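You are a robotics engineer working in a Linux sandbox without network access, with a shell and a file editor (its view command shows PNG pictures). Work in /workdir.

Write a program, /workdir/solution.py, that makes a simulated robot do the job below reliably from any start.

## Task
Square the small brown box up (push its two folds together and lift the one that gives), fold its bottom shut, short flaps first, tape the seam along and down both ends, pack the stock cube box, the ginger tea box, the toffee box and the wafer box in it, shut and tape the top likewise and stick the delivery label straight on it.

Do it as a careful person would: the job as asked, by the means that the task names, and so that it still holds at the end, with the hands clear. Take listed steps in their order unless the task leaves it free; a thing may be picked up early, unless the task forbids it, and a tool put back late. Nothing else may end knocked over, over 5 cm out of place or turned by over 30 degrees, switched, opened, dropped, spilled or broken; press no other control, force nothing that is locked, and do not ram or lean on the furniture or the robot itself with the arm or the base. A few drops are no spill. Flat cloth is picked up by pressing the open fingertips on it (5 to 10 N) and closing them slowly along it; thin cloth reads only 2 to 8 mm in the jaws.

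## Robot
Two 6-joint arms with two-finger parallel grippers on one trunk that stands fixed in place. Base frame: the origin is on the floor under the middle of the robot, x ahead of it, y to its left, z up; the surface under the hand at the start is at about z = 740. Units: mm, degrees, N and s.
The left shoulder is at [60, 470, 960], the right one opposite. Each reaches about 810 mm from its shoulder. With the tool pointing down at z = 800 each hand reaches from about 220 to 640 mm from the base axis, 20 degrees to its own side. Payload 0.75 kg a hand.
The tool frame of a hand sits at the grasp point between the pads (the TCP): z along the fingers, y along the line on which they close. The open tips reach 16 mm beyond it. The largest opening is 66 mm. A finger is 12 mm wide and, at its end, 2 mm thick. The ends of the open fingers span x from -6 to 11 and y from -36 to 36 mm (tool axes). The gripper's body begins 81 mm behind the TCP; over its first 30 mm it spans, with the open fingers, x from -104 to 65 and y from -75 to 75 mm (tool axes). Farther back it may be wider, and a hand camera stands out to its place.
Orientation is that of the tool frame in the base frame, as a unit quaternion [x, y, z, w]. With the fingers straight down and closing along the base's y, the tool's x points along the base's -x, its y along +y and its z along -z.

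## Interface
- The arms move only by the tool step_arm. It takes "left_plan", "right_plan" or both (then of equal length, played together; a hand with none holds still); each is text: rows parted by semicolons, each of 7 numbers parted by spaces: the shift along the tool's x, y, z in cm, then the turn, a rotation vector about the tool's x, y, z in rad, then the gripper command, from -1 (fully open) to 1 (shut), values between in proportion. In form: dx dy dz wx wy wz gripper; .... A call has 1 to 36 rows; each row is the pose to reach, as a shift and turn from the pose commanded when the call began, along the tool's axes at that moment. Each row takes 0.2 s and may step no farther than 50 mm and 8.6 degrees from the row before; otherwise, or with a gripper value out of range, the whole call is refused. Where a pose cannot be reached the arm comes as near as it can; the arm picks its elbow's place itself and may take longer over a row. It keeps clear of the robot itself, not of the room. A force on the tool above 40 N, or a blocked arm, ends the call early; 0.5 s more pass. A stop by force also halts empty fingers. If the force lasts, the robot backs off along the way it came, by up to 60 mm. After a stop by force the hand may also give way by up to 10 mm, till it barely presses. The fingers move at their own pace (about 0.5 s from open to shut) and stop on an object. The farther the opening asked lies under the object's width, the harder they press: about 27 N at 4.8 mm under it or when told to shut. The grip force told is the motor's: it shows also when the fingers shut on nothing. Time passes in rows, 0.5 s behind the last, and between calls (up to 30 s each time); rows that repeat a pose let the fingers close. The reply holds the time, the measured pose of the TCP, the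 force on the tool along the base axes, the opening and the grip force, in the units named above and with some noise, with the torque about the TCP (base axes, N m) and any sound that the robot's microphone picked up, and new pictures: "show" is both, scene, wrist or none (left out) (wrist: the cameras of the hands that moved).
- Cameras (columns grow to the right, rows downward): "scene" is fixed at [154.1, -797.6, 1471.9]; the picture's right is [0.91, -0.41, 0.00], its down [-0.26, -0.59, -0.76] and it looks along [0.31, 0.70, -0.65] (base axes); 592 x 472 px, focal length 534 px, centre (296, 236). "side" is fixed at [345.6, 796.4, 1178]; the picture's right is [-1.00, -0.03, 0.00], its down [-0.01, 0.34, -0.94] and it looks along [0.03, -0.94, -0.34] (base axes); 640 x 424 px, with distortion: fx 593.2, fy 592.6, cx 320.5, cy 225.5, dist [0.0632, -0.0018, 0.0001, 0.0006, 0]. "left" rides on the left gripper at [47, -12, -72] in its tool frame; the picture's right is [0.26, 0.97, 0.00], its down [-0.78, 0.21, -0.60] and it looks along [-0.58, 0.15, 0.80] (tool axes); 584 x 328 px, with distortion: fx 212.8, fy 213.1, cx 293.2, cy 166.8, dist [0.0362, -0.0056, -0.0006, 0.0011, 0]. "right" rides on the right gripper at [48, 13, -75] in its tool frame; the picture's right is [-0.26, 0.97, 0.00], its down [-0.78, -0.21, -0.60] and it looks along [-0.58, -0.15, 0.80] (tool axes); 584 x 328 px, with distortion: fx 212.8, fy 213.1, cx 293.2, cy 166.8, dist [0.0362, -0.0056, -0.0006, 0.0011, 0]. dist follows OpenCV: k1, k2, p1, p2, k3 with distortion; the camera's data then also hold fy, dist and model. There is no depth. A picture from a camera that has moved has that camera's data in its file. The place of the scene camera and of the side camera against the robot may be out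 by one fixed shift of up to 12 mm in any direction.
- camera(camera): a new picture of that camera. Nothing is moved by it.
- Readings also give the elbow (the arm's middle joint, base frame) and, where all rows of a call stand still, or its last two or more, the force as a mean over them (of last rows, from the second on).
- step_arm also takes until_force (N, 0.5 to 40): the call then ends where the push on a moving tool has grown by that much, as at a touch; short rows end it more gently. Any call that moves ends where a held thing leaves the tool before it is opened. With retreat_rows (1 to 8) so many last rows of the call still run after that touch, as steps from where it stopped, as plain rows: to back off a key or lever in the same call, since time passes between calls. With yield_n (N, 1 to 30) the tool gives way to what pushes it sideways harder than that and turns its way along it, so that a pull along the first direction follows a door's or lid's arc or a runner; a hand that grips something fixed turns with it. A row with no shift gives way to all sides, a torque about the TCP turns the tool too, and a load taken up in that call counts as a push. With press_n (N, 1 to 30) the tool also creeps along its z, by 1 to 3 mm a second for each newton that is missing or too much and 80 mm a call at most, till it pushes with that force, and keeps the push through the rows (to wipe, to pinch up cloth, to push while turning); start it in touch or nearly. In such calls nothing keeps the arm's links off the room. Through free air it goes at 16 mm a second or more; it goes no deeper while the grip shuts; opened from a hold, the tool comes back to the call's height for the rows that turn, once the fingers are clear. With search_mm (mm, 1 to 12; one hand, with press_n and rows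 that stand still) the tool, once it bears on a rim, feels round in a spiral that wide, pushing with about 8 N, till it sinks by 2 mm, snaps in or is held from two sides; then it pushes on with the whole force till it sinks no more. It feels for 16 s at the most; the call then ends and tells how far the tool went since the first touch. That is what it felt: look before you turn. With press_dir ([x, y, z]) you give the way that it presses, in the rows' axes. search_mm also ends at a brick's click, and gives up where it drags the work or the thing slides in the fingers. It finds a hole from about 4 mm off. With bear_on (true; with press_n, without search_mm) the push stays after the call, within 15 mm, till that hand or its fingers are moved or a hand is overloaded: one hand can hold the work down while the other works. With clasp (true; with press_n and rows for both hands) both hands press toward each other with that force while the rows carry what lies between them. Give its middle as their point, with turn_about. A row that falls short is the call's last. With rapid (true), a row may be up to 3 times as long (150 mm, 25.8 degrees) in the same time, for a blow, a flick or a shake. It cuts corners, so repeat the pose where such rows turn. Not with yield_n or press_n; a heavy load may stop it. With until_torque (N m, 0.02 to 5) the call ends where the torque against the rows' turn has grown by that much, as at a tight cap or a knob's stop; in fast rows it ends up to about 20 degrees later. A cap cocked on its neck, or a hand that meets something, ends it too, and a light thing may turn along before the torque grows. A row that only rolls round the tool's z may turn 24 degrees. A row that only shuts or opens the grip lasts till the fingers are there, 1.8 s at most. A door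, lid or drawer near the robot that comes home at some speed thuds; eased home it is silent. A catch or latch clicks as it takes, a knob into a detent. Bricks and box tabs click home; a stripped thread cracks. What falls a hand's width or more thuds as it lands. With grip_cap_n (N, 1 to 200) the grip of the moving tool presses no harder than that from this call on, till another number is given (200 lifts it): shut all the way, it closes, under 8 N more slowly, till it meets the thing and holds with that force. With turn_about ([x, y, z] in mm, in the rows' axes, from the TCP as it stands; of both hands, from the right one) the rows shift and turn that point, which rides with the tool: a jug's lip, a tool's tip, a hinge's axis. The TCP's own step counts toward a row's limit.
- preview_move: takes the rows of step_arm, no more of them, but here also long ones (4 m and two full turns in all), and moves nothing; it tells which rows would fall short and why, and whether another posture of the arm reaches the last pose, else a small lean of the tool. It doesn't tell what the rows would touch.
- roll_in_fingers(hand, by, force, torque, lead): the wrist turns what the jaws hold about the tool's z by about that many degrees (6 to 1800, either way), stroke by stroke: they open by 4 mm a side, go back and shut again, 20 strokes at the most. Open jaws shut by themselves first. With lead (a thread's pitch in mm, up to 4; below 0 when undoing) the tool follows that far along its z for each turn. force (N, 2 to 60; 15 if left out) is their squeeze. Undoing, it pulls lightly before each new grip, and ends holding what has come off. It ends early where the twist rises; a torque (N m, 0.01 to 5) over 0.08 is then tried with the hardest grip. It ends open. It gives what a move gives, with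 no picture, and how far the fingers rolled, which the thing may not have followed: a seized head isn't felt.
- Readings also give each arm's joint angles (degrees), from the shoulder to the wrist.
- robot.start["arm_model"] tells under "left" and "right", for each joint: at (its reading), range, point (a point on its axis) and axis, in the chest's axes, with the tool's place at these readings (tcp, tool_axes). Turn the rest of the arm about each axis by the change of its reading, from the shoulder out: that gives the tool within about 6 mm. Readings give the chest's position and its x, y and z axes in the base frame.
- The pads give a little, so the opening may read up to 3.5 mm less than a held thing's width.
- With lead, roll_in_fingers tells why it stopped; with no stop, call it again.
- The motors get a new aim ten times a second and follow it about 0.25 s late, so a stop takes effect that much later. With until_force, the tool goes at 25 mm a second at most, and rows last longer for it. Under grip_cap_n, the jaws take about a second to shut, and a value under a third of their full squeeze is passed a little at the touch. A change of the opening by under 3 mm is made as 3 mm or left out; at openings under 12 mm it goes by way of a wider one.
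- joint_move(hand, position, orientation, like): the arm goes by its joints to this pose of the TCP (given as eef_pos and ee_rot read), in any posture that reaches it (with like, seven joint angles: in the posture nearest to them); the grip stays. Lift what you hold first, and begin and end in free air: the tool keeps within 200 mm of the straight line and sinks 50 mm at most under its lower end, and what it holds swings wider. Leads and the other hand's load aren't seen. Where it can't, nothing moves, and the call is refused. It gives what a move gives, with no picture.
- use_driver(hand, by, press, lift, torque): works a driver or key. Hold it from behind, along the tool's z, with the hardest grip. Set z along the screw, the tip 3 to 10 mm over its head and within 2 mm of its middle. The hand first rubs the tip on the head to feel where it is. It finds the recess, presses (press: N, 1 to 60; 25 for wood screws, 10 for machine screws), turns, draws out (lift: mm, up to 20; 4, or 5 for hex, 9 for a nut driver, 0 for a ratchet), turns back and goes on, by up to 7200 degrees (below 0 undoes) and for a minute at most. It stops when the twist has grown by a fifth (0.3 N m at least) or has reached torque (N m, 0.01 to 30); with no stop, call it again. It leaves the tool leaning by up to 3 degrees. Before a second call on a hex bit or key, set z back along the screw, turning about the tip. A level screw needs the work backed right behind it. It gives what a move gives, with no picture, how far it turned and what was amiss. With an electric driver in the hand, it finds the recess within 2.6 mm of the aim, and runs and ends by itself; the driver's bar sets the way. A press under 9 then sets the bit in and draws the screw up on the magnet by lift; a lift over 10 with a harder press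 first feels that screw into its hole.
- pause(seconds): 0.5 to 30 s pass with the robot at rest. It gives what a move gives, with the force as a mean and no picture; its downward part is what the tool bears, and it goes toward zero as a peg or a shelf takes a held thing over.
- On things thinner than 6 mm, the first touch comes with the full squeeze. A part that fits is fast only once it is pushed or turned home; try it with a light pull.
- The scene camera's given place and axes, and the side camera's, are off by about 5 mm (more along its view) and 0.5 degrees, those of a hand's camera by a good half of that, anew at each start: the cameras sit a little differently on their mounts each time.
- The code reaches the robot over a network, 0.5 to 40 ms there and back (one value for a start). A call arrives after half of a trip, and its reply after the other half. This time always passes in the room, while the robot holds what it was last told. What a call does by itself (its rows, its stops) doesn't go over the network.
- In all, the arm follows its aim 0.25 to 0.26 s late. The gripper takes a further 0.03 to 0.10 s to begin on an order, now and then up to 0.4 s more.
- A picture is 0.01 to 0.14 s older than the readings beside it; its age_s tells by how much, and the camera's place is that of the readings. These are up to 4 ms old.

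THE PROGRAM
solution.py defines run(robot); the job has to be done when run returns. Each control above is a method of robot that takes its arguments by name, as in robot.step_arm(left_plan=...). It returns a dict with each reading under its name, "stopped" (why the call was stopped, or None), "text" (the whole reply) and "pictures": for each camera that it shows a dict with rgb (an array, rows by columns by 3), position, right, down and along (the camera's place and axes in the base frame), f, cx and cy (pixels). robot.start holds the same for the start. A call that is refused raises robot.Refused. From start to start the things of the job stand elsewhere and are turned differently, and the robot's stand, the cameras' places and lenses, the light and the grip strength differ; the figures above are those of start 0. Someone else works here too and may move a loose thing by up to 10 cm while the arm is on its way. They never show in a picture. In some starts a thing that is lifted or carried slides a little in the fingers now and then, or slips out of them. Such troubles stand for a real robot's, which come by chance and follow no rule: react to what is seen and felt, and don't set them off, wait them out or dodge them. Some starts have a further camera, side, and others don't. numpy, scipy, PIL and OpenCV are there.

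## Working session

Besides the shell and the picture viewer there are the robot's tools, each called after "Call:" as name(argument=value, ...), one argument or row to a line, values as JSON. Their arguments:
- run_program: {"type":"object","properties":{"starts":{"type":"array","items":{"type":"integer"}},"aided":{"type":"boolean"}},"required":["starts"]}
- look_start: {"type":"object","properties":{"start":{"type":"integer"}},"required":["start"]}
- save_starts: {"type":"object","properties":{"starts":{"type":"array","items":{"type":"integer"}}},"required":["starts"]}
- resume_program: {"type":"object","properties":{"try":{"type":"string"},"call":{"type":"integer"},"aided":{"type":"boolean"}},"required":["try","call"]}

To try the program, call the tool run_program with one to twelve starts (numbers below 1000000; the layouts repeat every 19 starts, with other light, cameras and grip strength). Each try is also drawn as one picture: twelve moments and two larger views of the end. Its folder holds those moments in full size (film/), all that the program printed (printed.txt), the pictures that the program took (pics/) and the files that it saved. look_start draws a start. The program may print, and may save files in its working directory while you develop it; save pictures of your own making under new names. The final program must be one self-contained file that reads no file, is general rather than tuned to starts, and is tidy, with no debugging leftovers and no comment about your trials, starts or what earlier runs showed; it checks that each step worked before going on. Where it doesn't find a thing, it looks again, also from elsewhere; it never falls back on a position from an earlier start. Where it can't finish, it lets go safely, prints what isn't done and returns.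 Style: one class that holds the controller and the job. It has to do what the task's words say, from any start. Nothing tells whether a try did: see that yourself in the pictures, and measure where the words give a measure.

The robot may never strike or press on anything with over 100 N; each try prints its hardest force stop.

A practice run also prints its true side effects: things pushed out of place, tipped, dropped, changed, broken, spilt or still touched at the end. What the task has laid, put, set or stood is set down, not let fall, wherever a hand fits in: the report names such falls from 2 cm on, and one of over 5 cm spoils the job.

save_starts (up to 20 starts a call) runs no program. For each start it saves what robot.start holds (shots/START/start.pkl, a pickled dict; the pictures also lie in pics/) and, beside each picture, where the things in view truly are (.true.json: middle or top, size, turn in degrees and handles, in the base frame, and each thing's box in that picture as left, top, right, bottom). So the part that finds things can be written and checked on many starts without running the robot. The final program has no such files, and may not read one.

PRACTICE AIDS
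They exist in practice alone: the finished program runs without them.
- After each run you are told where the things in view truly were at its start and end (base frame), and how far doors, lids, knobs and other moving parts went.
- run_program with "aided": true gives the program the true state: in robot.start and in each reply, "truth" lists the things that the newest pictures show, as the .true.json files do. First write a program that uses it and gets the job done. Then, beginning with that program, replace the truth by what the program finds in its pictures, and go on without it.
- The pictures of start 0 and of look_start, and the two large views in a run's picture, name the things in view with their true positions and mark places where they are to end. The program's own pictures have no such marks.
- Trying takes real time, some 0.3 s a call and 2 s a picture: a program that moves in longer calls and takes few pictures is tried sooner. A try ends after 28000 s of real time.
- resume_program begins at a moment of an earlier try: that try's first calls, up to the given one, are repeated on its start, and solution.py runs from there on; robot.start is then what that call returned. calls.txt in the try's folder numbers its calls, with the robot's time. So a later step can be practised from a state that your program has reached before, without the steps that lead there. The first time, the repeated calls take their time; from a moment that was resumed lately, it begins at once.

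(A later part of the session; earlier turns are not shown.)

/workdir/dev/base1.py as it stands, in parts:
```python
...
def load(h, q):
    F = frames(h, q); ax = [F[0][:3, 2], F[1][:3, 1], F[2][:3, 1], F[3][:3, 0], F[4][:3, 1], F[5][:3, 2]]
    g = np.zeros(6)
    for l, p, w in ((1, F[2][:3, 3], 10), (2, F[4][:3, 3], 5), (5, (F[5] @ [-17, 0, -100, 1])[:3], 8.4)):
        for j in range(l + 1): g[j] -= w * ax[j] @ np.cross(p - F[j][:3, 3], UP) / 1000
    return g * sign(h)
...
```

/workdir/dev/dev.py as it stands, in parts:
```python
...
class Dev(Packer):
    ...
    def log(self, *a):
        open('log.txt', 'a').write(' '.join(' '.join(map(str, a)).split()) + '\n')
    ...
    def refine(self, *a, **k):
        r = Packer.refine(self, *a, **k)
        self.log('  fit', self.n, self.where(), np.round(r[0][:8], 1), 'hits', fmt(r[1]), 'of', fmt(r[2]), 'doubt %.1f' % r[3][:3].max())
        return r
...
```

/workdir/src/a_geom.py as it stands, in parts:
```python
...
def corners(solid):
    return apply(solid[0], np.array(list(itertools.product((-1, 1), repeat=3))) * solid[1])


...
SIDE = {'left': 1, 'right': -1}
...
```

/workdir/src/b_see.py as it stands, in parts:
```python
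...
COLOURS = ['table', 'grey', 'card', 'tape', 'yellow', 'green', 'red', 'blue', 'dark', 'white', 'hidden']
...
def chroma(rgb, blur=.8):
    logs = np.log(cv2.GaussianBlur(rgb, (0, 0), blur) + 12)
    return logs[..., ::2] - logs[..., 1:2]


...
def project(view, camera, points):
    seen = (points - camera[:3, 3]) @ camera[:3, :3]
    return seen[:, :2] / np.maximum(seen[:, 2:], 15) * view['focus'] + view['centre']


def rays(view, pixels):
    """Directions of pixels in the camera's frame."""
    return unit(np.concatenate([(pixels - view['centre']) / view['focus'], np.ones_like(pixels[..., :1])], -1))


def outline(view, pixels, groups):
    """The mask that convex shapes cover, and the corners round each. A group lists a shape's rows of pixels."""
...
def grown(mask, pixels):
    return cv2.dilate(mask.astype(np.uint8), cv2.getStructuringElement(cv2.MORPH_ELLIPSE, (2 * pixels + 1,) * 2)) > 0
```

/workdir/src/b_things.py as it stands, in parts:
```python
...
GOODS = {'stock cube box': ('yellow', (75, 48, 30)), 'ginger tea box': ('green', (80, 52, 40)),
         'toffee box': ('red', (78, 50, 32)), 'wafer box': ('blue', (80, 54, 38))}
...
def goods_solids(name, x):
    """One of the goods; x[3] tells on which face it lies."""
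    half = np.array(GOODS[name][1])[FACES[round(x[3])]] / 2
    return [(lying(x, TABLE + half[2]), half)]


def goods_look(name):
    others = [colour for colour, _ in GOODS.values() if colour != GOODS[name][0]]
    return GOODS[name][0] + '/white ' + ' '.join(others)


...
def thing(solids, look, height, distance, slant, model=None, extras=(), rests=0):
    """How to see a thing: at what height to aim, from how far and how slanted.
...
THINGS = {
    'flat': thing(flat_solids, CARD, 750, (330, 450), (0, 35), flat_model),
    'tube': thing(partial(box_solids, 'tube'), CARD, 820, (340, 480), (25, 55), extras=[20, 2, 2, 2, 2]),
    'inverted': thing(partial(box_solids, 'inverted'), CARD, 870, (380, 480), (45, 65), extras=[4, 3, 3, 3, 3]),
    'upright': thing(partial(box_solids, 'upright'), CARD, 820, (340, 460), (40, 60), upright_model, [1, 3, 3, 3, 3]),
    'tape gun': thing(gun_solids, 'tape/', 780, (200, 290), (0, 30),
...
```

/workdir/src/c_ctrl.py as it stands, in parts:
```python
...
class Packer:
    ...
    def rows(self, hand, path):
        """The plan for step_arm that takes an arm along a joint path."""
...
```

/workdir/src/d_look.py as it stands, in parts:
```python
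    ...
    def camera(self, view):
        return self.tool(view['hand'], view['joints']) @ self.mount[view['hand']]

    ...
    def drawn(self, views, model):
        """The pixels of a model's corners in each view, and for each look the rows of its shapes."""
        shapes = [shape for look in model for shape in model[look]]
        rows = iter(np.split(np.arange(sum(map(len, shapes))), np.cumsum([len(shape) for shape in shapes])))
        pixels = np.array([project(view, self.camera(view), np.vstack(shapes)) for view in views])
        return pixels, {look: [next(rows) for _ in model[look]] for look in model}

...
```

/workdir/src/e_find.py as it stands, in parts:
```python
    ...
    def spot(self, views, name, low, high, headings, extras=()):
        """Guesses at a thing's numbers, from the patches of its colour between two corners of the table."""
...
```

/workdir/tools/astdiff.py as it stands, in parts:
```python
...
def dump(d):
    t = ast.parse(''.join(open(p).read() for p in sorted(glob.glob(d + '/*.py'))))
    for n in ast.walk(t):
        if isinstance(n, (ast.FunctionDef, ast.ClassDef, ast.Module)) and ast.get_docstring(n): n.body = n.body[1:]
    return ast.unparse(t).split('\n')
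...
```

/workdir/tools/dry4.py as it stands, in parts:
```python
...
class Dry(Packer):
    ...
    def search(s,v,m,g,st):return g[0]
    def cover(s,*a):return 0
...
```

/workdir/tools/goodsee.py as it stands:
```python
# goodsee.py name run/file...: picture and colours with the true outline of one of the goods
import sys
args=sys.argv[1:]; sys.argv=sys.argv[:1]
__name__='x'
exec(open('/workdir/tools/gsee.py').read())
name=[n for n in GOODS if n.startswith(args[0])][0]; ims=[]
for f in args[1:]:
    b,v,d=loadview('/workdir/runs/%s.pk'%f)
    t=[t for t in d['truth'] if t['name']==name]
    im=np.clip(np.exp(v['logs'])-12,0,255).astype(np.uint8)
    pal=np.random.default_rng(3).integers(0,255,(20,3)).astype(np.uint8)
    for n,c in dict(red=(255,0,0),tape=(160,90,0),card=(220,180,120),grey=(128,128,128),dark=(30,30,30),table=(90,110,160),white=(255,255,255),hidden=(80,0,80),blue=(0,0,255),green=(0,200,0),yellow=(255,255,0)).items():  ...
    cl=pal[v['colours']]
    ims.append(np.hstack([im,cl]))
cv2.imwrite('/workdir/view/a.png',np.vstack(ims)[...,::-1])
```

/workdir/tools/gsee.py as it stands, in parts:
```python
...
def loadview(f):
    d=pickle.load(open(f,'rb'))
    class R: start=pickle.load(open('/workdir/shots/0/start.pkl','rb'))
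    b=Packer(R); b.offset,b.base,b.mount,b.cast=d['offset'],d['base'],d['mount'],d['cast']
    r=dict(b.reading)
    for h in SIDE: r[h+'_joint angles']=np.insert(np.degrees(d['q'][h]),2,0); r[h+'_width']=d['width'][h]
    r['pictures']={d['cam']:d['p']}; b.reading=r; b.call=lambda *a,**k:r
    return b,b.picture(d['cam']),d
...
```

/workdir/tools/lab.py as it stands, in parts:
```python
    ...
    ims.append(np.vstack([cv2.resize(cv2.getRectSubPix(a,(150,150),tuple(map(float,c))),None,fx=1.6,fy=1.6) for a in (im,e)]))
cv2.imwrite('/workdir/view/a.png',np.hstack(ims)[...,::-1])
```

```bash
cd /workdir && cp bak/final110.py solution.py; grep -n "TROUBLE" runs/112_start268/log.txt | cut -c1-200; grep -n "wafer" runs/112_start268/log.txt | grep -v TROUBLE | sed -E 's/ t=[0-9]+//; s/([a-z_]+\/)+([a-z_]+\/[a-z_]+:)/\2/' | cut -c1-170 | head -70
```

```text
83:TROUBLE 85 square the box RuntimeError('the wafer box has tipped over') ['square:1774', 'lay_out:1767', 'make_room:1756', 'draw_goods:1574', 'draw:1507', 'take:1460']
113:TROUBLE 112 square the box RuntimeError('the wafer box is not to be seen') ['square:1774', 'lay_out:1767', 'make_room:1756', 'draw_goods:1574', 'draw:1507', 'take:1458', 'see:2502', 'see:1341']
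173:TROUBLE 166 square the box RuntimeError('the wafer box has tipped over') ['square:1774', 'lay_out:1767', 'make_room:1756', 'draw_goods:1574', 'draw:1507', 'take:1460']
288:TROUBLE 267 shut and tape its bottom RuntimeError('the long flap has jammed on a short one') ['seal:2258', 'shut:2039', 'fold_in:2032']
528:TROUBLE 481 pack 4 of the goods RuntimeError('the left hand cannot get at its work') ['pack:1935', 'next_goods:1918', 'shift_goods:1597', 'lift_goods:1531', 'take:1457', 'plan:1453', 'reach:1115']
603:TROUBLE 547 pack 4 of the goods RuntimeError('the fingers missed the wafer box') ['pack:1935', 'next_goods:1918', 'shift_goods:1597', 'lift_goods:1531', 'take:1475']
661:TROUBLE 600 pack 4 of the goods RuntimeError('the wafer box is not to be seen') ['pack:1936', 'lift_goods:1531', 'take:1458', 'see:2502', 'see:1341']
724:TROUBLE 657 pack 4 of the goods RuntimeError('the wafer box is not to be seen') ['pack:1936', 'lift_goods:1531', 'take:1458', 'see:2502', 'see:1341']
763:TROUBLE 692 pack 4 of the goods RuntimeError('the wafer box is not to be seen') ['pack:1936', 'lift_goods:1531', 'take:1458', 'see:2502', 'see:1341']
82:SAW wafer box [608 -56 115 1] error [-2 1 6]
97:SAW wafer box [610 -55 110 1] error [0 2 1]
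127:SAW wafer box [608 -54 108 1] error [-2 3 -1]
140:SAW wafer box [609 -54 109 1] error [-1 3 -0]
156:SAW wafer box [605 -56 110 1] error [-5 1 1]
162:157 take/jaws:1469 | R [607 -64 791] e[2 2 1] F[1 1 1] w0.0 g18 | | wafer [632 -47 759] y-61 t0
172:SAW wafer box [629 -45 120 0] error [-3 2 1]
182:SAW wafer box [631 -44 119 0] error [-1 3 0]
187:178 bear/move:1131 | R [623 -48 785] e[3 -1 8] F[-6 -6 7] w0.0 | | wafer [635 -45 759] y-61 t0
188:179 drag/move:1520 | R [495 -50 826] e[-3 -2 -8] F[2 1 -3] w0.0 | | wafer [523 -48 759] y-61 t0
191:SAW wafer box [521 -44 119 0] error [-2 4 0]
200:190 drag/move:1520 | R [403 -55 804] e[-2 -2 -7] F[0 0 -3] w0.0 | | small [392 -112 742] y-112 t0 | wafer [532 -7 759] y-50 t0
212:201 drag/move:1520 | R [353 -305 807] e[-2 -1 -3] F[-0 -0 -3] w0.0 | | small [419 -105 742] y-109 t0 | wafer [537 7 759] y-37 t0
223:211 drag/move:1520 | R [407 -30 803] e[-1 -3 -7] F[-0 -0 -3] w0.0 | | small [394 -80 742] y-111 t0 | wafer [541 8 759] y-22 t0
235:221 square/move:1785 | R [321 -274 822] e[-10 -17 -14] F[-11 -18 -1] w66.1 | | small [399 -70 762] y-113 t8 | wafer [544 11 759] y-22 t0
236:222 square/move:1786 | R [349 -215 890] e[-0 -5 0] F[-7 -8 7] w65.9 | ltf 4 lw 59 | small [401 -73 743] y-112 t1 | wafer [544 11 759] y-25 t0
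527:SAW wafer box [545 17 155 0] error [2 6 -0]
537:SAW wafer box [544 12 156 0] error [1 1 1]
543:494 drag/move:1520 | R [415 -26 830] e[-2 -1 -6] F[-1 -1 -2] w0.0 | | wafer [425 -24 759] y-25 t0
554:SAW wafer box [427 -23 155 1] error [2 1 0]
558:SAW wafer box [407 -18 155 1] error [-18 6 0]
561:SAW wafer box [427 -26 155 1] error [2 -2 -0]
572:SAW wafer box [427 -16 154 1] error [2 8 -1]
578:525 take/jaws:1469 | L [416 -9 790] e[2 0 -2] F[-2 4 2] w46.2 g6 | | wafer [429 -18 759] y-26 t0
583:SAW wafer box [435 -15 155 1] error [6 3 1]
589:535 take/jaws:1469 | L [427 -13 793] e[5 -5 2] F[1 -1 1] w0.2 g0 | | wafer [430 -16 759] y-27 t0
594:SAW wafer box [430 -10 154 1] error [-0 6 1]
600:545 take/jaws:1469 | L [420 -5 789] e[4 -2 -2] F[3 -2 1] w46.4 g4 | | wafer [433 -13 759] y-26 t0
612:SAW wafer box [437 -16 154 1] error [4 -3 0]
618:560 take/jaws:1469 | R [426 -14 787] e[0 -3 -5] F[-0 0 4] w46.2 g6 | | wafer [430 -20 759] y-27 t0
631:SAW wafer box [431 -18 155 1] error [1 2 2]
637:578 take/jaws:1469 | R [419 -17 785] e[-0 -4 -7] F[-2 -1 5] w46.2 g6 | | wafer [427 -26 759] y-26 t0
642:SAW wafer box [432 -28 154 1] error [5 -2 0]
648:588 take/jaws:1469 | R [423 -23 790] e[2 -1 -1] F[-1 -2 4] w46.6 g4 | | wafer [426 -29 759] y-26 t0
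670:SAW wafer box [424 -28 154 1] error [-2 1 -0]
676:613 take/jaws:1469 | R [411 -27 783] e[-1 -5 -8] F[-1 -1 1] w46.4 g4 | | wafer [423 -37 759] y-27 t0
681:SAW wafer box [426 -39 153 1] error [3 -2 0]
687:623 take/jaws:1469 | R [415 -35 785] e[-0 -3 -6] F[-3 -3 1] w46.4 g4 | | wafer [420 -43 759] y-28 t0
694:SAW wafer box [419 -38 153 1] error [-1 5 1]
700:635 take/jaws:1469 | R [407 -36 785] e[-1 -4 -6] F[2 2 7] w46.2 g6 | | wafer [419 -47 759] y-28 t0
705:SAW wafer box [423 -49 152 1] error [4 -2 0]
711:645 take/jaws:1469 | R [413 -47 787] e[2 -4 -4] F[1 2 5] w46.6 g4 | | wafer [416 -53 759] y-28 t0
733:SAW wafer box [413 -51 152 1] error [-3 2 0]
739:670 take/jaws:1469 | R [400 -49 788] e[-2 -4 -3] F[-1 -0 3] w46.6 g4 | | wafer [412 -60 759] y-28 t0
744:SAW wafer box [416 -61 152 1] error [4 -1 0]
750:680 take/jaws:1469 | R [406 -58 789] e[1 -3 -3] F[2 2 5] w46.4 g4 | | wafer [410 -65 759] y-28 t0
```

```bash
cd /workdir && ./lg 112_start268 78 170 | grep -E "^fit|SAW|TROUBLE" | cut -c1-130; ./lg 112_start268 495 560 | grep -E "^fit|SAW|TROUBLE" | cut -c1-130
```

```text
fit 80 see/fit:1334 [621.8 -90.9 113.3 0. ] hits [10] of [43] doubt 2.4
fit 82 see/fit:1334 [607.9 -53.7 110.7 0. ] hits [29 19] of [67 37] doubt 0.6
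fit 85 see/fit:1334 [607.6 -55.6 114.6 1. ] hits [19 18] of [37 33] doubt 0.9
SAW wafer box [608 -56 115 1] error [-2 1 6]
TROUBLE 85 square the box RuntimeError('the wafer box has tipped over') ['square:1774', 'lay_out:1767', 'make_room:1756', 'draw_go
fit 90 see/fit:1334 [ 359. -271.6 -110.9] hits [125] of [172] doubt 0.3
SAW flat [359 -272 -111] error [1 0 1]
fit 92 see/fit:1334 [617. -87.9 109. 1. ] hits [14] of [40] doubt 1.2
fit 94 see/fit:1334 [607. -53.6 106.5 1. ] hits [21 17] of [63 31] doubt 0.8
fit 97 see/fit:1334 [610.5 -55.4 109.8 1. ] hits [19 34] of [30 46] doubt 0.7
SAW wafer box [610 -55 110 1] error [0 2 1]
fit 101 take/unmoved:1467 [602.4 -55. 109. 1. ] hits [36] of [81] doubt 0.5
fit 104 see/fit:1334 [ 617. -102. 101. 1.] hits [12] of [39] doubt 2.6
fit 106 see/fit:1334 [604.1 -55. 108.5 1. ] hits [25 22] of [65 37] doubt 0.8
fit 109 see/fit:1334 [606.8 -54.3 109.4 1. ] hits [12 23] of [37 50] doubt 0.7
fit 112 see/fit:1334 [607.3 -54.8 109.6 1. ] hits [25 16] of [51 34] doubt 0.7
TROUBLE 112 square the box RuntimeError('the wafer box is not to be seen') ['square:1774', 'lay_out:1767', 'make_room:1756', 'draw
fit 117 see/fit:1334 [ 359. -269.6 -111.5] hits [129] of [130] doubt 0.6
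SAW flat [359 -270 -112] error [1 2 0]
fit 119 see/fit:1334 [614.2 -88.2 92.9 1. ] hits [13] of [39] doubt 1.2
fit 121 see/fit:1334 [608.6 -54.6 103.7 1. ] hits [12 20] of [58 37] doubt 0.7
fit 124 see/fit:1334 [608.2 -53.8 108. 1. ] hits [25 14] of [37 34] doubt 0.8
SAW wafer box [608 -54 108 1] error [-2 3 -1]
fit 128 take/unmoved:1467 [599.9 -56.1 108.6 1. ] hits [28] of [84] doubt 0.6
fit 131 see/fit:1334 [613.6 -95.2 97.2 1. ] hits [11] of [39] doubt 2.4
fit 133 see/fit:1334 [608.9 -55.8 101.3 1. ] hits [15 13] of [60 30] doubt 0.8
fit 136 see/fit:1334 [609.4 -54.1 108.7 1. ] hits [20 23] of [30 29] doubt 1.0
SAW wafer box [609 -54 109 1] error [-1 3 0]
fit 140 take/unmoved:1467 [600.7 -56.2 108.9 1. ] hits [29] of [83] doubt 0.6
fit 143 see/fit:1334 [616. -92.8 104.6 1. ] hits [13] of [40] doubt 1.5
fit 145 see/fit:1334 [609.1 -54.9 102.6 1. ] hits [14 15] of [66 33] doubt 0.8
fit 148 see/fit:1334 [606.3 -55.1 112.1 1. ] hits [12 22] of [35 54] doubt 0.7
fit 151 see/fit:1334 [605.3 -55.6 109.7 1. ] hits [29 14] of [54 26] doubt 0.7
SAW wafer box [605 -56 110 1] error [-5 1 1]
fit 155 take/unmoved:1467 [600.6 -56.1 109.7 1. ] hits [27] of [82] doubt 0.7
fit 161 see/fit:1334 [624.8 -48.9 117.7 1. ] hits [31] of [62] doubt 0.7
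fit 163 see/fit:1334 [630.6 -43.9 120.2 0. ] hits [24 33] of [61 56] doubt 0.6
fit 166 see/fit:1334 [629.2 -44.8 119.8 0. ] hits [33 28] of [58 41] doubt 0.5
SAW wafer box [629 -45 120 0] error [-3 2 1]
TROUBLE 166 square the box RuntimeError('the wafer box has tipped over') ['square:1774', 'lay_out:1767', 'make_room:1756', 'draw_g
fit 496 see/fit:1334 [421.2 -24.7 155.4 0. ] hits [25] of [58] doubt 0.7
fit 498 see/fit:1334 [432.2 -6.7 154.9 0. ] hits [24 27] of [56 61] doubt 0.5
fit 501 see/fit:1334 [427. -23.7 155.3 1. ] hits [10 30] of [63 64] doubt 0.5
fit 504 see/fit:1334 [427. -23.4 155.5 1. ] hits [30 19] of [63 32] doubt 0.5
SAW wafer box [427 -23 155 1] error [2 1 0]
fit 507 see/fit:1334 [406.7 -18.3 155.2 1. ] hits [28] of [47] doubt 0.5
SAW wafer box [407 -18 155 1] error [-18 6 0]
fit 509 see/fit:1334 [426.8 -25.8 154.8 1. ] hits [28] of [45] doubt 0.5
SAW wafer box [427 -26 155 1] error [2 -2 0]
fit 511 see/fit:1334 [421.2 -16.9 155.4 1. ] hits [28] of [56] doubt 0.5
fit 513 see/fit:1334 [420.4 -17.7 156.9 1. ] hits [22 30] of [56 55] doubt 0.6
fit 516 see/fit:1334 [426.2 -20.3 155.4 1. ] hits [25 12] of [55 58] doubt 0.6
fit 519 see/fit:1334 [426.8 -16.3 153.8 1. ] hits [34 23] of [61 42] doubt 0.5
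SAW wafer box [427 -16 154 1] error [2 8 -1]
fit 523 take/unmoved:1467 [423.4 -17. 155.5 1. ] hits [38] of [85] doubt 0.4
fit 529 see/fit:1334 [435. -14.6 154.9 1. ] hits [27] of [49] doubt 0.5
SAW wafer box [435 -15 155 1] error [6 3 1]
fit 533 take/unmoved:1467 [428.5 -11.7 155.1 1. ] hits [42] of [84] doubt 0.3
fit 539 see/fit:1334 [429.6 -10.1 154.3 1. ] hits [30] of [59] doubt 0.5
SAW wafer box [430 -10 154 1] error [0 6 1]
fit 543 take/unmoved:1467 [428. -9.8 154.4 1. ] hits [37] of [82] doubt 0.3
TROUBLE 547 pack 4 of the goods RuntimeError('the fingers missed the wafer box') ['pack:1935', 'next_goods:1918', 'shift_goods:159
fit 552 see/fit:1334 [ 378. -237.7 -2. -0.4 2.9 -15.4 0.7 -23.3] hits [85] of [110] doubt 0.6
SAW upright [378 -238 -2 0 3 -15 1 -23] error [5 2 0]
fit 554 see/fit:1334 [436.9 -16.1 154.1 1. ] hits [27] of [49] doubt 0.6
SAW wafer box [437 -16 154 1] error [4 -3 0]
fit 558 take/unmoved:1467 [439.8 -17. 154.4 1. ] hits [39] of [76] doubt 0.3
```

```bash
cd /workdir && python3 tools/goodsee.py wafer 112_start268/496 112_start268/498 112_start268/504 112_start268/554
```

```text
(no output)
```

View /workdir/view/a.png

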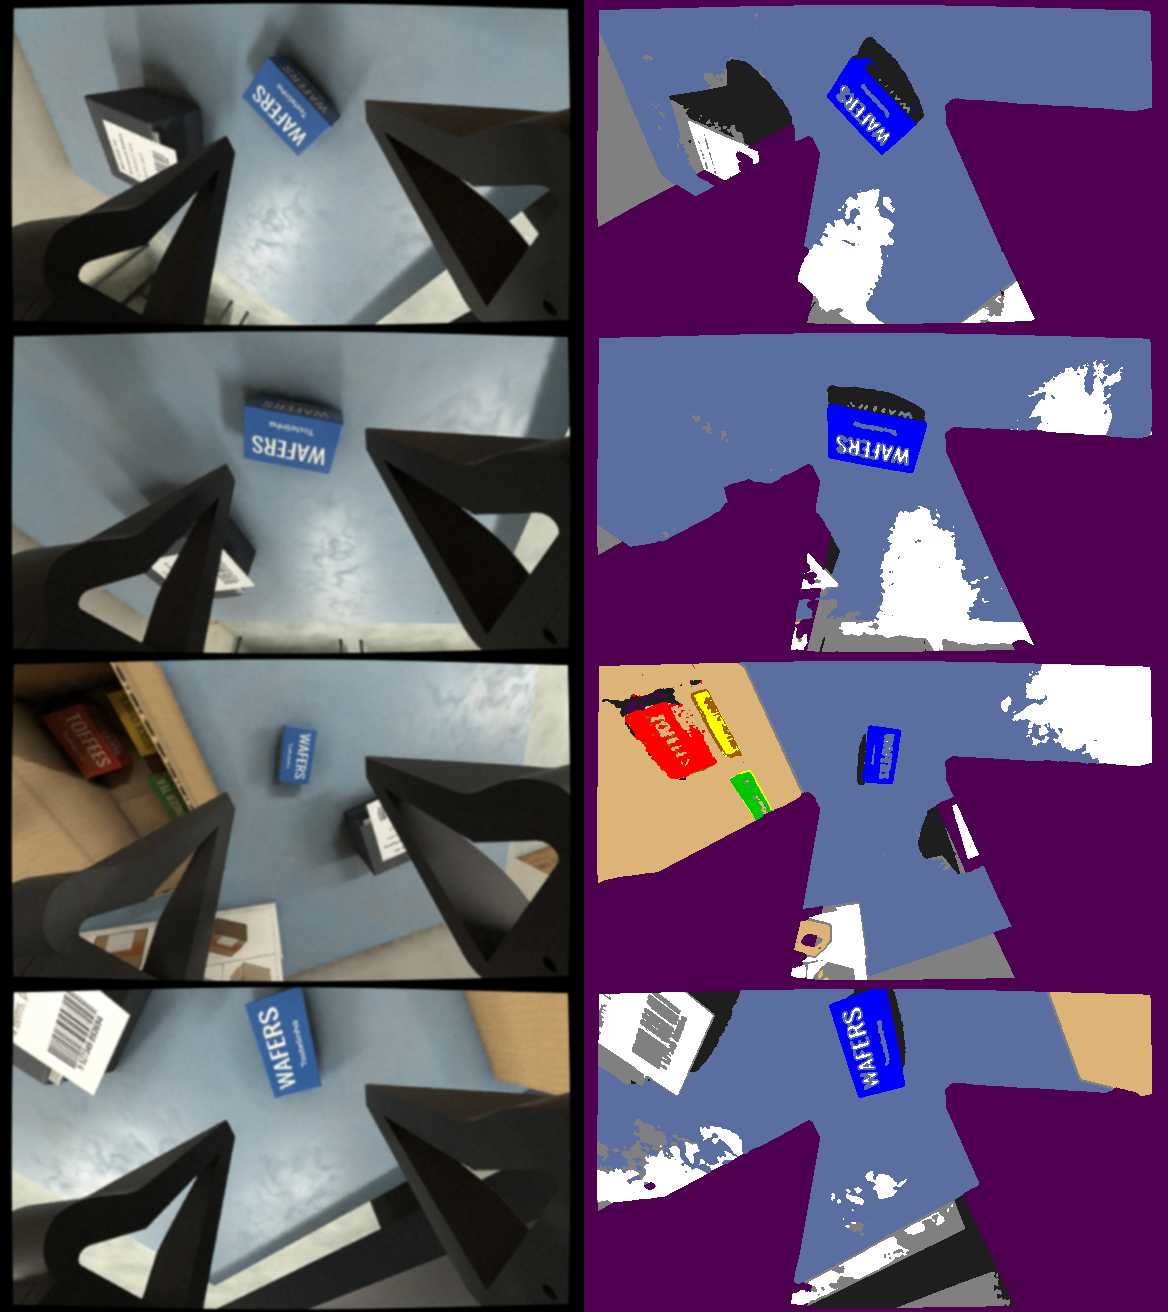

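```bash
cd /workdir && cat tools/restfit.py tools/ld.py; nproc; ls runs | awk -F_ '$1>=85' | wc -l; df -h . | tail -1
```

```text
exec(open('/workdir/tools/gsee.py').read().split("if __name__")[0])
from multiprocessing import Pool
import collections
def one(a):
    run,n,name=a
    try: b,v,d=loadview('/workdir/runs/%s/%03d.pk'%(run,n))
    except Exception as e: return None
    t=[t for t in d['truth'] or [] if t['name']==(GUN if name=='tape gun' else name)]
    if not t or 'stance' not in d: return None
    t=t[0]; c=np.array(t['centre'])
    b.known,b.stance,b.dropped=d['known'],d['stance'],{name:1}
    turns=(0,45,90,135) if name in GOODS else np.arange(0,360,20)
    g=[g for rest in range(THINGS[name]['rests']) for g in b.spot([v],name,c[:2]-300,c[:2]+300,turns,rest)]
    if not g: return None
    m=THINGS[name]['model']; sp=np.array(THINGS[name]['spread'])
    x0,h,s,dd=b.refine([v],m,b.search([v],m,g,np.r_[20,20,10,0]),sp); s0=h.sum()>max(.5*s.sum(),12) and dd[:3].max()<2
    x1,s1=b.fit([v],name,g)
    def ok(x):
        p=gun_pose(x)[:3,3] if name=='tape gun' else goods_solids(name,x)[0][0][:3,3]
        return bool(np.linalg.norm(p[:2]-c[:2])<16 and abs(p[2]-c[2])<(8 if name=='tape gun' else 4))
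    return run,n,name,(bool(s0),ok(x0)),(bool(s1),ok(x1)),fmt(x1),fmt(c),t['yaw'],t['tilt']
jobs=[]
for f in sorted(glob.glob('/workdir/runs/*/log.txt')):
    run=f.split('/')[-2]
    if run[:3]<'078': continue
    L=open(f).read().split('\n')
    for i,l in enumerate(L):
        w=l.split()
        if l.startswith('fit') and 'see/fit' in w[2]:
            if 'find_gun' in w[2] and ('find_fallen' in w[2] or hash(l)%4==0): jobs.append((run,int(w[1]),'tape gun'))
            elif 'find_fallen' in w[2]:
                nm=[g for l2 in L[i:i+40] if l2.startswith('SAW') for g in GOODS if g in l2]
                if nm: jobs.append((run,int(w[1]),nm[0]))
with Pool(4) as p: R=[r for r in p.map(one,jobs) if r]
for kind in (True,False):
    print('gun' if kind else 'goods','(sure, right) old -> new'); 
    for k,c in sorted(collections.Counter((r[3],r[4]) for r in R if (r[2]=='tape gun')==kind).items()): print('  ',k,c)
for r in R:
    if r[4]==(True,False) or r[3]==(True,True) and r[4]!=(True,True): print(*r)
import sys,pickle,glob
exec(''.join(open(f).read() for f in sorted(glob.glob('/workdir/src/[a-y]_*.py'))+['/workdir/dev/dev.py']))
def state(run,name):
    b=Dev.__new__(Dev);b.__dict__.update(pickle.load(open('/workdir/runs/%s/%s.pkl'%(run,name),'rb')));return b
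2
125
/dev/vda        252G   15G   67G  19% /
```

```bash
cd /workdir && cat > tools/goodsbench.py <<'EOF'
# goodsbench.py variant...: goods fits on saved pictures. For the true rest and the wrong rests: share of hits, error
import sys
VARS=sys.argv[1:]
exec(open('/workdir/tools/gsee.py').read().split("if __name__")[0])
from multiprocessing import Pool
import collections
cv2.setNumThreads(1)
exec(open('/workdir/tools/goodsvars.py').read())
def one(a):
    run,n,name=a; out=[]
    for var in VARS:
        VARIANTS[var]()
        try: b,v,d=loadview('/workdir/runs/%s/%03d.pk'%(run,n))
        except Exception as e: return None
        t=[t for t in d['truth'] or [] if t['name']==name]
        if not t or 'stance' not in d: return None
        t=t[0]; c=np.array(t['centre'])
        b.known,b.stance,b.dropped=d['known'],d['stance'],{}
        hs=[abs(goods_solids(name,[0,0,0,k])[0][0][2,3]-c[2]) for k in range(3)]; rest=int(np.argmin(hs))
        if min(hs)>2.5: return None
        m=THINGS[name]['model']; sp=np.array(THINGS[name]['spread']); res=[]
        for k in range(3):
            g=[np.r_[d['known'][name][:3],k]]+b.spot([v],name,c[:2]-130,c[:2]+130,(0,45,90,135),k)
            s=b.search([v],m,g,np.r_[20,20,10,0]); cov=b.cover([v],m(s))
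            x,h,so,dd=b.refine([v],m,s,sp)
            res.append((cov,h.sum(),so.sum(),dd[:3].max(),np.linalg.norm(x[:2]-c[:2]),*(x[:2]-c[:2])))
        out.append(np.array(res))
    return run,n,name,rest,out
jobs=[]
for f in sorted(glob.glob('/workdir/runs/*/log.txt')):
    run=f.split('/')[-2]
    if run[:3]<'091': continue
    L=open(f).read().split('\n')
    for i,l in enumerate(L):
        w=l.split()
        if l.startswith('fit') and 'see/fit' in w[2] and re.search('goods|find_fallen/see',w[2]):
            nm=[g for l2 in L[i:i+40] if l2.startswith(('SAW','TROUBLE')) for g in GOODS if g in l2]
            if nm: jobs.append((run,int(w[1]),nm[0]))
jobs=[j for k,j in enumerate(jobs) if j[2]=='wafer box' or k%int(os.environ.get('SUB',3))==0 or j[0][-3:] in('268','267','230')]
print(len(jobs))
with Pool(2) as p: R=[r for r in p.map(one,jobs,8) if r]
pickle.dump((VARS,R),open('/workdir/tools/goodsbench.pkl','wb'))
exec(open('/workdir/tools/goodsrep.py').read())
EOF
cat > tools/goodsrep.py <<'EOF'
import pickle,numpy as np
VARS,R=pickle.load(open('/workdir/tools/goodsbench.pkl','rb'))
def sure(r): return r[1]>max(.5*r[2],12) and r[3]<2
for name in sorted({r[2] for r in R}):
  for grp in ('other','268'):
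    RR=[r for r in R if r[2]==name and (r[0][-3:]=='268')==(grp=='268')]
    if not RR: continue
    for i,var in enumerate(VARS):
        T=[r[4][i][r[3]] for r in RR]
        best=[int(np.argmax(r[4][i][:,0])) for r in RR]; besth=[int(np.argmax(r[4][i][:,1])) for r in RR]
        print('%-15s %-6s %-8s n %3d  true rest: sure %3d share %.2f err %.1f bad(>9,sure) %2d | cover picks wrong %3d (sure %2d) | hits pick wrong %3d (sure %2d) | a wrong rest sure %3d'%(name,grp,var,len(RR),sum(map(sure,T)),np.mean([t[1]/max(t[2],1) for t in T]),np.median([t[4] for t in T]),sum(sure(t) and t[4]>9 for t in T),
          sum(b!=r[3] for b,r in zip(best,RR)),sum(b!=r[3] and sure(r[4][i][b]) for b,r in zip(best,RR)),sum(b!=r[3] for b,r in zip(besth,RR)),sum(b!=r[3] and sure(r[4][i][b]) for b,r in zip(besth,RR)),sum(any(sure(r[4][i][k]) for k in range(3) if k!=r[3]) for r in RR)))
EOF
cat > tools/goodsvars.py <<'EOF'
def setlook(extra):
    for name in GOODS: THINGS[name]=thing(partial(goods_solids,name),goods_look(name)+extra,765,(190,290),(0,30),None,[.01],3)
VARIANTS={'now':lambda:setlook(''),'dark':lambda:setlook(' dark')}
EOF
time OMP_NUM_THREADS=1 OPENBLAS_NUM_THREADS=1 timeout 570 python3 tools/goodsbench.py now dark
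```

```text
426
ginger tea box  other  now      n  44  true rest: sure  44 share 0.98 err 4.2 bad(>9,sure)  1 | cover picks wrong   0 (sure  0) | hits pick wrong   0 (sure  0) | a wrong rest sure  44
ginger tea box  other  dark     n  44  true rest: sure  44 share 0.98 err 4.1 bad(>9,sure)  2 | cover picks wrong   0 (sure  0) | hits pick wrong   1 (sure  1) | a wrong rest sure  42
ginger tea box  268    now      n   4  true rest: sure   4 share 0.98 err 2.0 bad(>9,sure)  0 | cover picks wrong   0 (sure  0) | hits pick wrong   0 (sure  0) | a wrong rest sure   4
ginger tea box  268    dark     n   4  true rest: sure   4 share 0.95 err 2.0 bad(>9,sure)  0 | cover picks wrong   0 (sure  0) | hits pick wrong   0 (sure  0) | a wrong rest sure   4
stock cube box  other  now      n  64  true rest: sure  63 share 0.93 err 4.7 bad(>9,sure)  2 | cover picks wrong   4 (sure  4) | hits pick wrong   2 (sure  1) | a wrong rest sure  37
stock cube box  other  dark     n  64  true rest: sure  63 share 0.92 err 4.4 bad(>9,sure)  2 | cover picks wrong   3 (sure  3) | hits pick wrong   2 (sure  1) | a wrong rest sure  29
stock cube box  268    now      n   6  true rest: sure   6 share 0.98 err 1.9 bad(>9,sure)  0 | cover picks wrong   0 (sure  0) | hits pick wrong   0 (sure  0) | a wrong rest sure   2
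stock cube box  268    dark     n   6  true rest: sure   6 share 0.98 err 1.9 bad(>9,sure)  0 | cover picks wrong   0 (sure  0) | hits pick wrong   0 (sure  0) | a wrong rest sure   3
toffee box      other  now      n  58  true rest: sure  58 share 0.96 err 4.3 bad(>9,sure)  3 | cover picks wrong   0 (sure  0) | hits pick wrong   0 (sure  0) | a wrong rest sure  28
toffee box      other  dark     n  58  true rest: sure  58 share 0.95 err 4.5 bad(>9,sure)  4 | cover picks wrong   0 (sure  0) | hits pick wrong   0 (sure  0) | a wrong rest sure  24
toffee box      268    now      n   4  true rest: sure   4 share 0.96 err 2.8 bad(>9,sure)  0 | cover picks wrong   0 (sure  0) | hits pick wrong   0 (sure  0) | a wrong rest sure   2
toffee box      268    dark     n   4  true rest: sure   4 share 0.96 err 2.7 bad(>9,sure)  0 | cover picks wrong   0 (sure  0) | hits pick wrong   0 (sure  0) | a wrong rest sure   2
wafer box       other  now      n 160  true rest: sure 153 share 0.86 err 5.3 bad(>9,sure) 17 | cover picks wrong  15 (sure 12) | hits pick wrong  11 (sure  9) | a wrong rest sure 106
wafer box       other  dark     n 160  true rest: sure 154 share 0.87 err 5.5 bad(>9,sure) 19 | cover picks wrong  18 (sure 12) | hits pick wrong  11 (sure  8) | a wrong rest sure 102
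wafer box       268    now      n  86  true rest: sure  55 share 0.56 err 4.5 bad(>9,sure)  1 | cover picks wrong  67 (sure 46) | hits pick wrong  37 (sure 30) | a wrong rest sure  61
wafer box       268    dark     n  86  true rest: sure  66 share 0.62 err 3.3 bad(>9,sure)  4 | cover picks wrong  47 (sure 33) | hits pick wrong  31 (sure 23) | a wrong rest sure  65
real	1m33.946s
user	3m2.800s
sys	0m0.685s
```

```bash
cd /workdir && cat > tools/bluestat.py <<'EOF'
exec(open('/workdir/tools/gsee.py').read().split("if __name__")[0])
VARS,R=pickle.load(open('/workdir/tools/goodsbench.pkl','rb'))
name='wafer box'; rows={}
for run,n,nm,rest,out in R:
    if nm!=name: continue
    b,v,d=loadview('/workdir/runs/%s/%03d.pk'%(run,n)); t=[t for t in d['truth'] if t['name']==name][0]; c=np.array(t['centre'])
    m=THINGS[name]['model']
    x,h,so,dd=b.refine([v],m,np.r_[c[:2]+(out[0][rest][5:7] if out[0][rest][4]<10 else 0),t['yaw'],rest],np.array([4,4,2,.01]))
    if rest: continue
    (T,half),=goods_solids(name,x); P=corners((T,half)); top=P[P[:,2]>T[2,3]]
    def mask(P): return outline(v,project(v,b.camera(v),P),[np.arange(len(P))])[0]>0
    A,Tp=mask(P),mask(top); ok=v['colours']!=COLOURS.index('hidden')
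    side=~grown(~A,2)&~grown(Tp,2)&ok; ring=grown(A,14)&~grown(A,3)&ok; tp=~grown(~Tp,2)&ok
    L=v['logs']; blue=L[...,2]-L[...,0]; light=np.exp(L[...,1])-12
    tb=np.median(blue[v['colours']==0]); 
    def q(mk,p): return np.percentile(blue[mk],p) if mk.sum()>25 else np.nan
    dark=ring&(light<.6*np.median(light[v['colours']==0]))
    isb=v['colours']==COLOURS.index('blue')
    rows.setdefault((run,d['cam']),[]).append([tb,np.diff(b.cast[d['cam']])[0],q(tp,50),q(side,60),np.median(light[side]) if side.sum()>25 else np.nan,q(ring,97),q(dark,90),isb[side].mean() if side.sum()>25 else np.nan,isb[tp].mean()])
import warnings; warnings.simplefilter('ignore')
print('run cam n | table cast | top(min) | side med, min, light | ring97 max | darkring90 max | blue share side min, top min')
for k,r in rows.items():
    r=np.array(r); print(k[0][:3],k[0][9:],k[1][0],'%2d | %.2f %5.2f | %.2f %.2f | %.2f %.2f %3.0f | %.2f | %.2f | %.2f %.2f'%(len(r),np.nanmedian(r[:,0]),r[0,1],np.nanmedian(r[:,2]),np.nanmin(r[:,2]),np.nanmedian(r[:,3]),np.nanmin(r[:,3]),np.nanmin(r[:,4]),np.nanmax(r[:,5]),np.nanmax(r[:,6]),np.nanmin(r[:,7]),np.nanmin(r[:,8])))
EOF
OMP_NUM_THREADS=1 python3 tools/bluestat.py | awk 'NR==1 || $20!="nan"'
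```

```text
run cam n | table cast | top(min) | side med, min, light | ring97 max | darkring90 max | blue share side min, top min
091 102 l  8 | 0.21  0.01 | 0.43 0.17 | 0.68 0.63 131 | 0.35 | nan | 0.95 0.22
091 118 r  3 | 0.11 -0.08 | 0.75 0.63 | 0.32 0.32  71 | 0.17 | 0.12 | 0.29 0.65
091 123 l  1 | 0.18  0.00 | 0.81 0.81 | 0.78 0.78  63 | 0.27 | 0.23 | 1.00 0.71
095 224 l  2 | 0.21 -0.01 | 0.94 0.89 | 0.51 0.51 107 | 0.29 | 0.28 | 0.49 0.74
097 222 l  1 | 0.15 -0.06 | 0.82 0.82 | 0.68 0.68  53 | 0.25 | 0.21 | 1.00 0.73
097 230 r 10 | 0.14 -0.04 | 0.68 0.56 | 0.49 0.27  36 | 0.22 | 0.17 | 0.00 0.63
102 249 r  3 | 0.21 -0.01 | 0.75 0.71 | 0.46 0.34  74 | 0.30 | 0.22 | 0.00 0.70
102 249 l  2 | 0.16 -0.03 | 0.81 0.77 | 0.72 0.72  38 | 0.26 | 0.22 | 0.82 0.70
107 256 l  5 | 0.18 -0.02 | 0.76 0.52 | 0.73 0.38  62 | 0.27 | 0.24 | 0.27 0.56
107 257 r  3 | 0.17 -0.02 | 0.75 0.73 | 0.68 0.64  52 | 0.22 | 0.21 | 0.69 0.69
107 260 l  1 | 0.23 -0.00 | 0.87 0.87 | 0.74 0.74  66 | 0.33 | nan | 1.00 0.74
111 268 r 18 | 0.13 -0.05 | 0.69 0.32 | 0.47 0.24  33 | 0.24 | 0.18 | 0.00 0.36
111 268 l  4 | 0.15 -0.06 | 0.70 0.58 | 0.57 0.30  74 | 0.24 | 0.20 | 0.09 0.65
111 275 l  1 | 0.15 -0.04 | 0.78 0.78 | 0.74 0.74  62 | 0.24 | 0.20 | 1.00 0.70
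112 222 l  3 | 0.15 -0.06 | 0.72 0.66 | 0.46 0.46  56 | 0.22 | 0.22 | 0.49 0.64
112 256 l  1 | 0.17 -0.02 | 0.76 0.76 | 0.75 0.75  81 | 0.26 | nan | 1.00 0.67
112 259 r  2 | 0.27  0.03 | 0.94 0.92 | 0.38 0.38  96 | 0.32 | 0.21 | 0.00 0.73
112 264 l  2 | 0.18 -0.04 | 0.83 0.79 | 0.68 0.68  71 | 0.29 | 0.17 | 1.00 0.70
112 268 r 55 | 0.12 -0.05 | 0.65 0.40 | 0.40 0.08  32 | 0.24 | 0.16 | 0.00 0.46
112 268 l  9 | 0.14 -0.06 | 0.70 0.57 | 0.58 0.49  69 | 0.25 | 0.14 | 0.48 0.60
112 275 l  1 | 0.15 -0.04 | 0.78 0.78 | 0.74 0.74  64 | 0.24 | 0.20 | 1.00 0.70
```

```bash
cd /workdir && cat > tools/goodsvars.py <<'EOF'
classify0=classify
def setlook(extra,lo=None,hi=None,blur=1.2):
    global classify
    for name in GOODS: THINGS[name]=thing(partial(goods_solids,name),goods_look(name)+extra,765,(190,290),(0,30),None,[.01],3)
    def new(rgb,cast,dazzled):
        colours=classify0(rgb,cast,dazzled)
        hues=chroma(rgb,blur)-cast; light=cv2.GaussianBlur(rgb[...,1],(0,0),.8)
        table=np.median(np.append(light[(colours==0)&(light>70)],[130]*500))
        blue=hues@[-1,1]; bluer=blue-np.median(np.append(blue[colours==0],[.21]*500))
        colours[np.isin(colours,[0,8])&(bluer>np.clip(.28*light/table,lo,hi))]=7
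        return colours
    classify=new if lo else classify0
VARIANTS={'now':lambda:setlook(''),'dark':lambda:setlook(' dark'),'a':lambda:setlook('',.12,.2),'b':lambda:setlook('',.09,.17),'c':lambda:setlook('',.12,.2,.8),'d':lambda:setlook(' dark',.12,.2)}
EOF
time SUB=9999 OMP_NUM_THREADS=1 OPENBLAS_NUM_THREADS=1 timeout 570 python3 tools/goodsbench.py now a b c d | grep wafer
```

```text
wafer box       other  now      n 160  true rest: sure 153 share 0.86 err 5.3 bad(>9,sure) 17 | cover picks wrong  15 (sure 12) | hits pick wrong  11 (sure  9) | a wrong rest sure 106
wafer box       other  a        n 160  true rest: sure 155 share 0.89 err 5.4 bad(>9,sure) 16 | cover picks wrong   5 (sure  4) | hits pick wrong  12 (sure 10) | a wrong rest sure 104
wafer box       other  b        n 160  true rest: sure 157 share 0.90 err 5.2 bad(>9,sure) 18 | cover picks wrong   2 (sure  1) | hits pick wrong  10 (sure  8) | a wrong rest sure 102
wafer box       other  c        n 160  true rest: sure 156 share 0.89 err 5.3 bad(>9,sure) 18 | cover picks wrong   4 (sure  4) | hits pick wrong  12 (sure 10) | a wrong rest sure 109
wafer box       other  d        n 160  true rest: sure 155 share 0.88 err 5.5 bad(>9,sure) 16 | cover picks wrong   6 (sure  5) | hits pick wrong  10 (sure  8) | a wrong rest sure  94
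wafer box       268    now      n  86  true rest: sure  55 share 0.56 err 4.5 bad(>9,sure)  1 | cover picks wrong  67 (sure 46) | hits pick wrong  37 (sure 30) | a wrong rest sure  61
wafer box       268    a        n  86  true rest: sure  73 share 0.65 err 4.0 bad(>9,sure)  0 | cover picks wrong  23 (sure 21) | hits pick wrong  34 (sure 32) | a wrong rest sure  78
wafer box       268    b        n  86  true rest: sure  72 share 0.65 err 4.0 bad(>9,sure)  0 | cover picks wrong  15 (sure 14) | hits pick wrong  36 (sure 34) | a wrong rest sure  77
wafer box       268    c        n  86  true rest: sure  71 share 0.65 err 3.8 bad(>9,sure)  0 | cover picks wrong  25 (sure 24) | hits pick wrong  34 (sure 32) | a wrong rest sure  77
wafer box       268    d        n  86  true rest: sure  75 share 0.67 err 2.7 bad(>9,sure)  0 | cover picks wrong  17 (sure 15) | hits pick wrong  32 (sure 29) | a wrong rest sure  70
real	2m34.307s
user	4m57.847s
sys	0m0.898s
```

```bash
cd /workdir && cat > tools/bluefalse.py <<'EOF'
exec(open('/workdir/tools/gsee.py').read().split("if __name__")[0])
from multiprocessing import Pool
cv2.setNumThreads(1)
exec(open('/workdir/tools/goodsvars.py').read())
VARS=['now','a','b']
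def one(f):
    out=[]
    for var in VARS:
        VARIANTS[var]()
        try: b,v,d=loadview(f)
        except Exception: return None
        if d['cam'] not in SIDE or 'dazz' in f: return None
        blue=v['colours']==7
        if var=='now':
            near=grown(cv2.erode(blue.astype(np.uint8),None),25)
            C=b.camera(v); s=rays(v,np.stack(np.meshgrid(np.arange(584.),np.arange(328.)),-1))@C[:3,:3].T
            p=C[:3,3]+s*((740-C[2,3])/np.minimum(s[...,2:],-.01)); on=(p[...,0]>200)&(p[...,0]<750)&(p[...,1]>-700)&(p[...,1]<400)
        out.append(int((cv2.erode(blue.astype(np.uint8),None)>0)[~near&on].sum()))
    return f[14:-3],out
fs=[f for f in sorted(glob.glob('/workdir/runs/*/*.pk')) if f[14:17]>='085' and (int(f[-6:-3])<9 or int(f[-6:-3])%9==0)]
print(len(fs))
with Pool(2) as p: R=[r for r in p.map(one,fs,8) if r]
A=np.array([r[1] for r in R]); print(len(A),[(t,(A>t).sum(0)) for t in (40,200,1000)])
for r in sorted(R,key=lambda r:-r[1][2])[:14]: print(r)
EOF
time OMP_NUM_THREADS=1 OPENBLAS_NUM_THREADS=1 timeout 570 python3 tools/bluefalse.py
```

```text
1231
1207 [(40, array([0, 0, 1])), (200, array([0, 0, 0])), (1000, array([0, 0, 0]))]
('091_start125/054', [0, 23, 43])
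('111_start267/369', [0, 19, 34])
('091_start102/007', [0, 26, 30])
('107_start258/054', [0, 28, 28])
('097_start46/234', [0, 9, 23])
('085_start102/007', [0, 17, 21])
('095_start223/198', [0, 13, 21])
('085_start96/513', [0, 17, 20])
('107_start263/279', [0, 14, 19])
('085_start103/135', [0, 4, 12])
('097_start56/225', [0, 2, 11])
('107_start256/279', [0, 8, 11])
('107_start263/477', [0, 8, 9])
('091_start120/297', [0, 2, 8])
real	2m50.165s
user	5m31.540s
sys	0m2.474s
```

```bash
cd /workdir && sed -i "s/^VARIANTS={/VARIANTS={'e':lambda:setlook('',.07,.15),'f':lambda:setlook(' dark',.09,.17),'g':lambda:setlook('',.09,.17,.8),/" tools/goodsvars.py && time SUB=9999 OMP_NUM_THREADS=1 OPENBLAS_NUM_THREADS=1 timeout 570 python3 tools/goodsbench.py b e f g | grep wafer; python3 - <<'EOF'
import pickle,numpy as np
VARS,R=pickle.load(open('/workdir/tools/goodsbench.pkl','rb'))
for r in R:
    o=r[4][0]
    if r[2]=='wafer box' and np.argmax(o[:,0])!=r[3]: print(r[0],r[1],r[3],o[:,0].round(),o[:,1],o[:,2])
EOF
```

```text
wafer box       other  b        n 160  true rest: sure 157 share 0.90 err 5.2 bad(>9,sure) 18 | cover picks wrong   2 (sure  1) | hits pick wrong  10 (sure  8) | a wrong rest sure 102
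wafer box       other  e        n 160  true rest: sure 158 share 0.90 err 5.2 bad(>9,sure) 16 | cover picks wrong   1 (sure  0) | hits pick wrong   8 (sure  7) | a wrong rest sure  94
wafer box       other  f        n 160  true rest: sure 155 share 0.89 err 5.4 bad(>9,sure) 17 | cover picks wrong   4 (sure  3) | hits pick wrong   9 (sure  7) | a wrong rest sure  86
wafer box       other  g        n 160  true rest: sure 158 share 0.90 err 5.2 bad(>9,sure) 17 | cover picks wrong   2 (sure  0) | hits pick wrong  10 (sure  9) | a wrong rest sure 104
wafer box       268    b        n  86  true rest: sure  72 share 0.65 err 4.0 bad(>9,sure)  0 | cover picks wrong  15 (sure 14) | hits pick wrong  36 (sure 34) | a wrong rest sure  77
wafer box       268    e        n  86  true rest: sure  72 share 0.66 err 4.0 bad(>9,sure)  0 | cover picks wrong  14 (sure 12) | hits pick wrong  34 (sure 33) | a wrong rest sure  74
wafer box       268    f        n  86  true rest: sure  75 share 0.67 err 2.9 bad(>9,sure)  0 | cover picks wrong  13 (sure 12) | hits pick wrong  32 (sure 29) | a wrong rest sure  69
wafer box       268    g        n  86  true rest: sure  73 share 0.66 err 4.0 bad(>9,sure)  0 | cover picks wrong  22 (sure 21) | hits pick wrong  35 (sure 34) | a wrong rest sure  76
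091_start102 310 0 [2772. 3269. 2855.] [20. 24. 14.] [32. 50. 41.]
091_start102 318 0 [2642. 2532. 2675.] [30. 26. 24.] [35. 33. 34.]
112_start268 133 0 [1740. 1790. 1467.] [27. 20. 11.] [35. 30. 32.]
112_start268 488 0 [3474. 3708. 3431.] [34. 31. 28.] [52. 51. 48.]
112_start268 501 0 [5131. 5396. 4415.] [21. 34. 30.] [66. 64. 62.]
112_start268 504 0 [1757. 1796. 1552.] [22. 27. 16.] [35. 32. 28.]
112_start268 507 0 [5181. 5195. 5528.] [29. 28. 32.] [47. 47. 47.]
112_start268 564 0 [5072. 4646. 5144.] [32. 31. 30.] [63. 61. 57.]
112_start268 566 0 [3357. 3597. 2802.] [20. 26. 24.] [51. 50. 46.]
112_start268 569 0 [1294. 1425. 1004.] [18. 21. 12.] [30. 28. 26.]
112_start268 597 0 [1975. 2165. 1860.] [10. 23. 18.] [40. 39. 37.]
112_start268 617 0 [5405. 5137. 5436.] [27. 20. 31.] [60. 51. 53.]
112_start268 629 0 [4443. 4528. 4194.] [33. 43. 26.] [58. 56. 52.]
112_start268 639 0 [5414. 5085. 5522.] [28. 29. 26.] [59. 52. 55.]
112_start268 654 0 [1514. 1407. 1539.] [18. 21. 21.] [32. 30. 29.]
112_start268 684 0 [4956. 4611. 4971.] [32. 30. 30.] [63. 60. 57.]
112_start268 686 0 [5004. 4925. 5472.] [31. 31. 33.] [64. 62. 60.]
real	2m6.840s
user	4m2.987s
sys	0m0.800s
```

```bash
cd /workdir && python3 - <<'EOF'
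s=open('tools/goodsee.py').read()
s=s.replace("for f in args[1:]:","if os.environ.get('VAR'): exec(open('/workdir/tools/goodsvars.py').read()); VARIANTS[os.environ['VAR']]()\nfor f in args[1:]:")
s=s.replace("    ims.append(np.hstack([im,cl]))","""    m=THINGS[name]['model']; x=b.refine([v],m,np.r_[t[0]['centre'][:2],t[0]['yaw'],0],np.array([9,9,3,.01]))[0]; px=b.drawn([v],m(x))[0][0]
    u,w=np.clip(px.mean(0).astype(int),[75,75],[584-75,328-75]); o=[]
    for a in (np.uint8(255*(im/255.)**.7),cl):
        a=cv2.resize(a[w-75:w+75,u-75:u+75],None,fx=2,fy=2,interpolation=cv2.INTER_NEAREST)
        cv2.polylines(a,[cv2.convexHull(((px-[u-75,w-75])*2+.5).astype(np.int32))],True,(0,255,0),1); o.append(a)
    ims.append(np.vstack(o))""").replace("np.vstack(ims)[...","np.hstack(ims)[...")
open('tools/goodsee.py','w').write(s)
EOF
VAR=b python3 tools/goodsee.py wafer 112_start268/501 112_start268/597 112_start268/629 112_start268/686 112_start268/564
```

```text
(no output)
```

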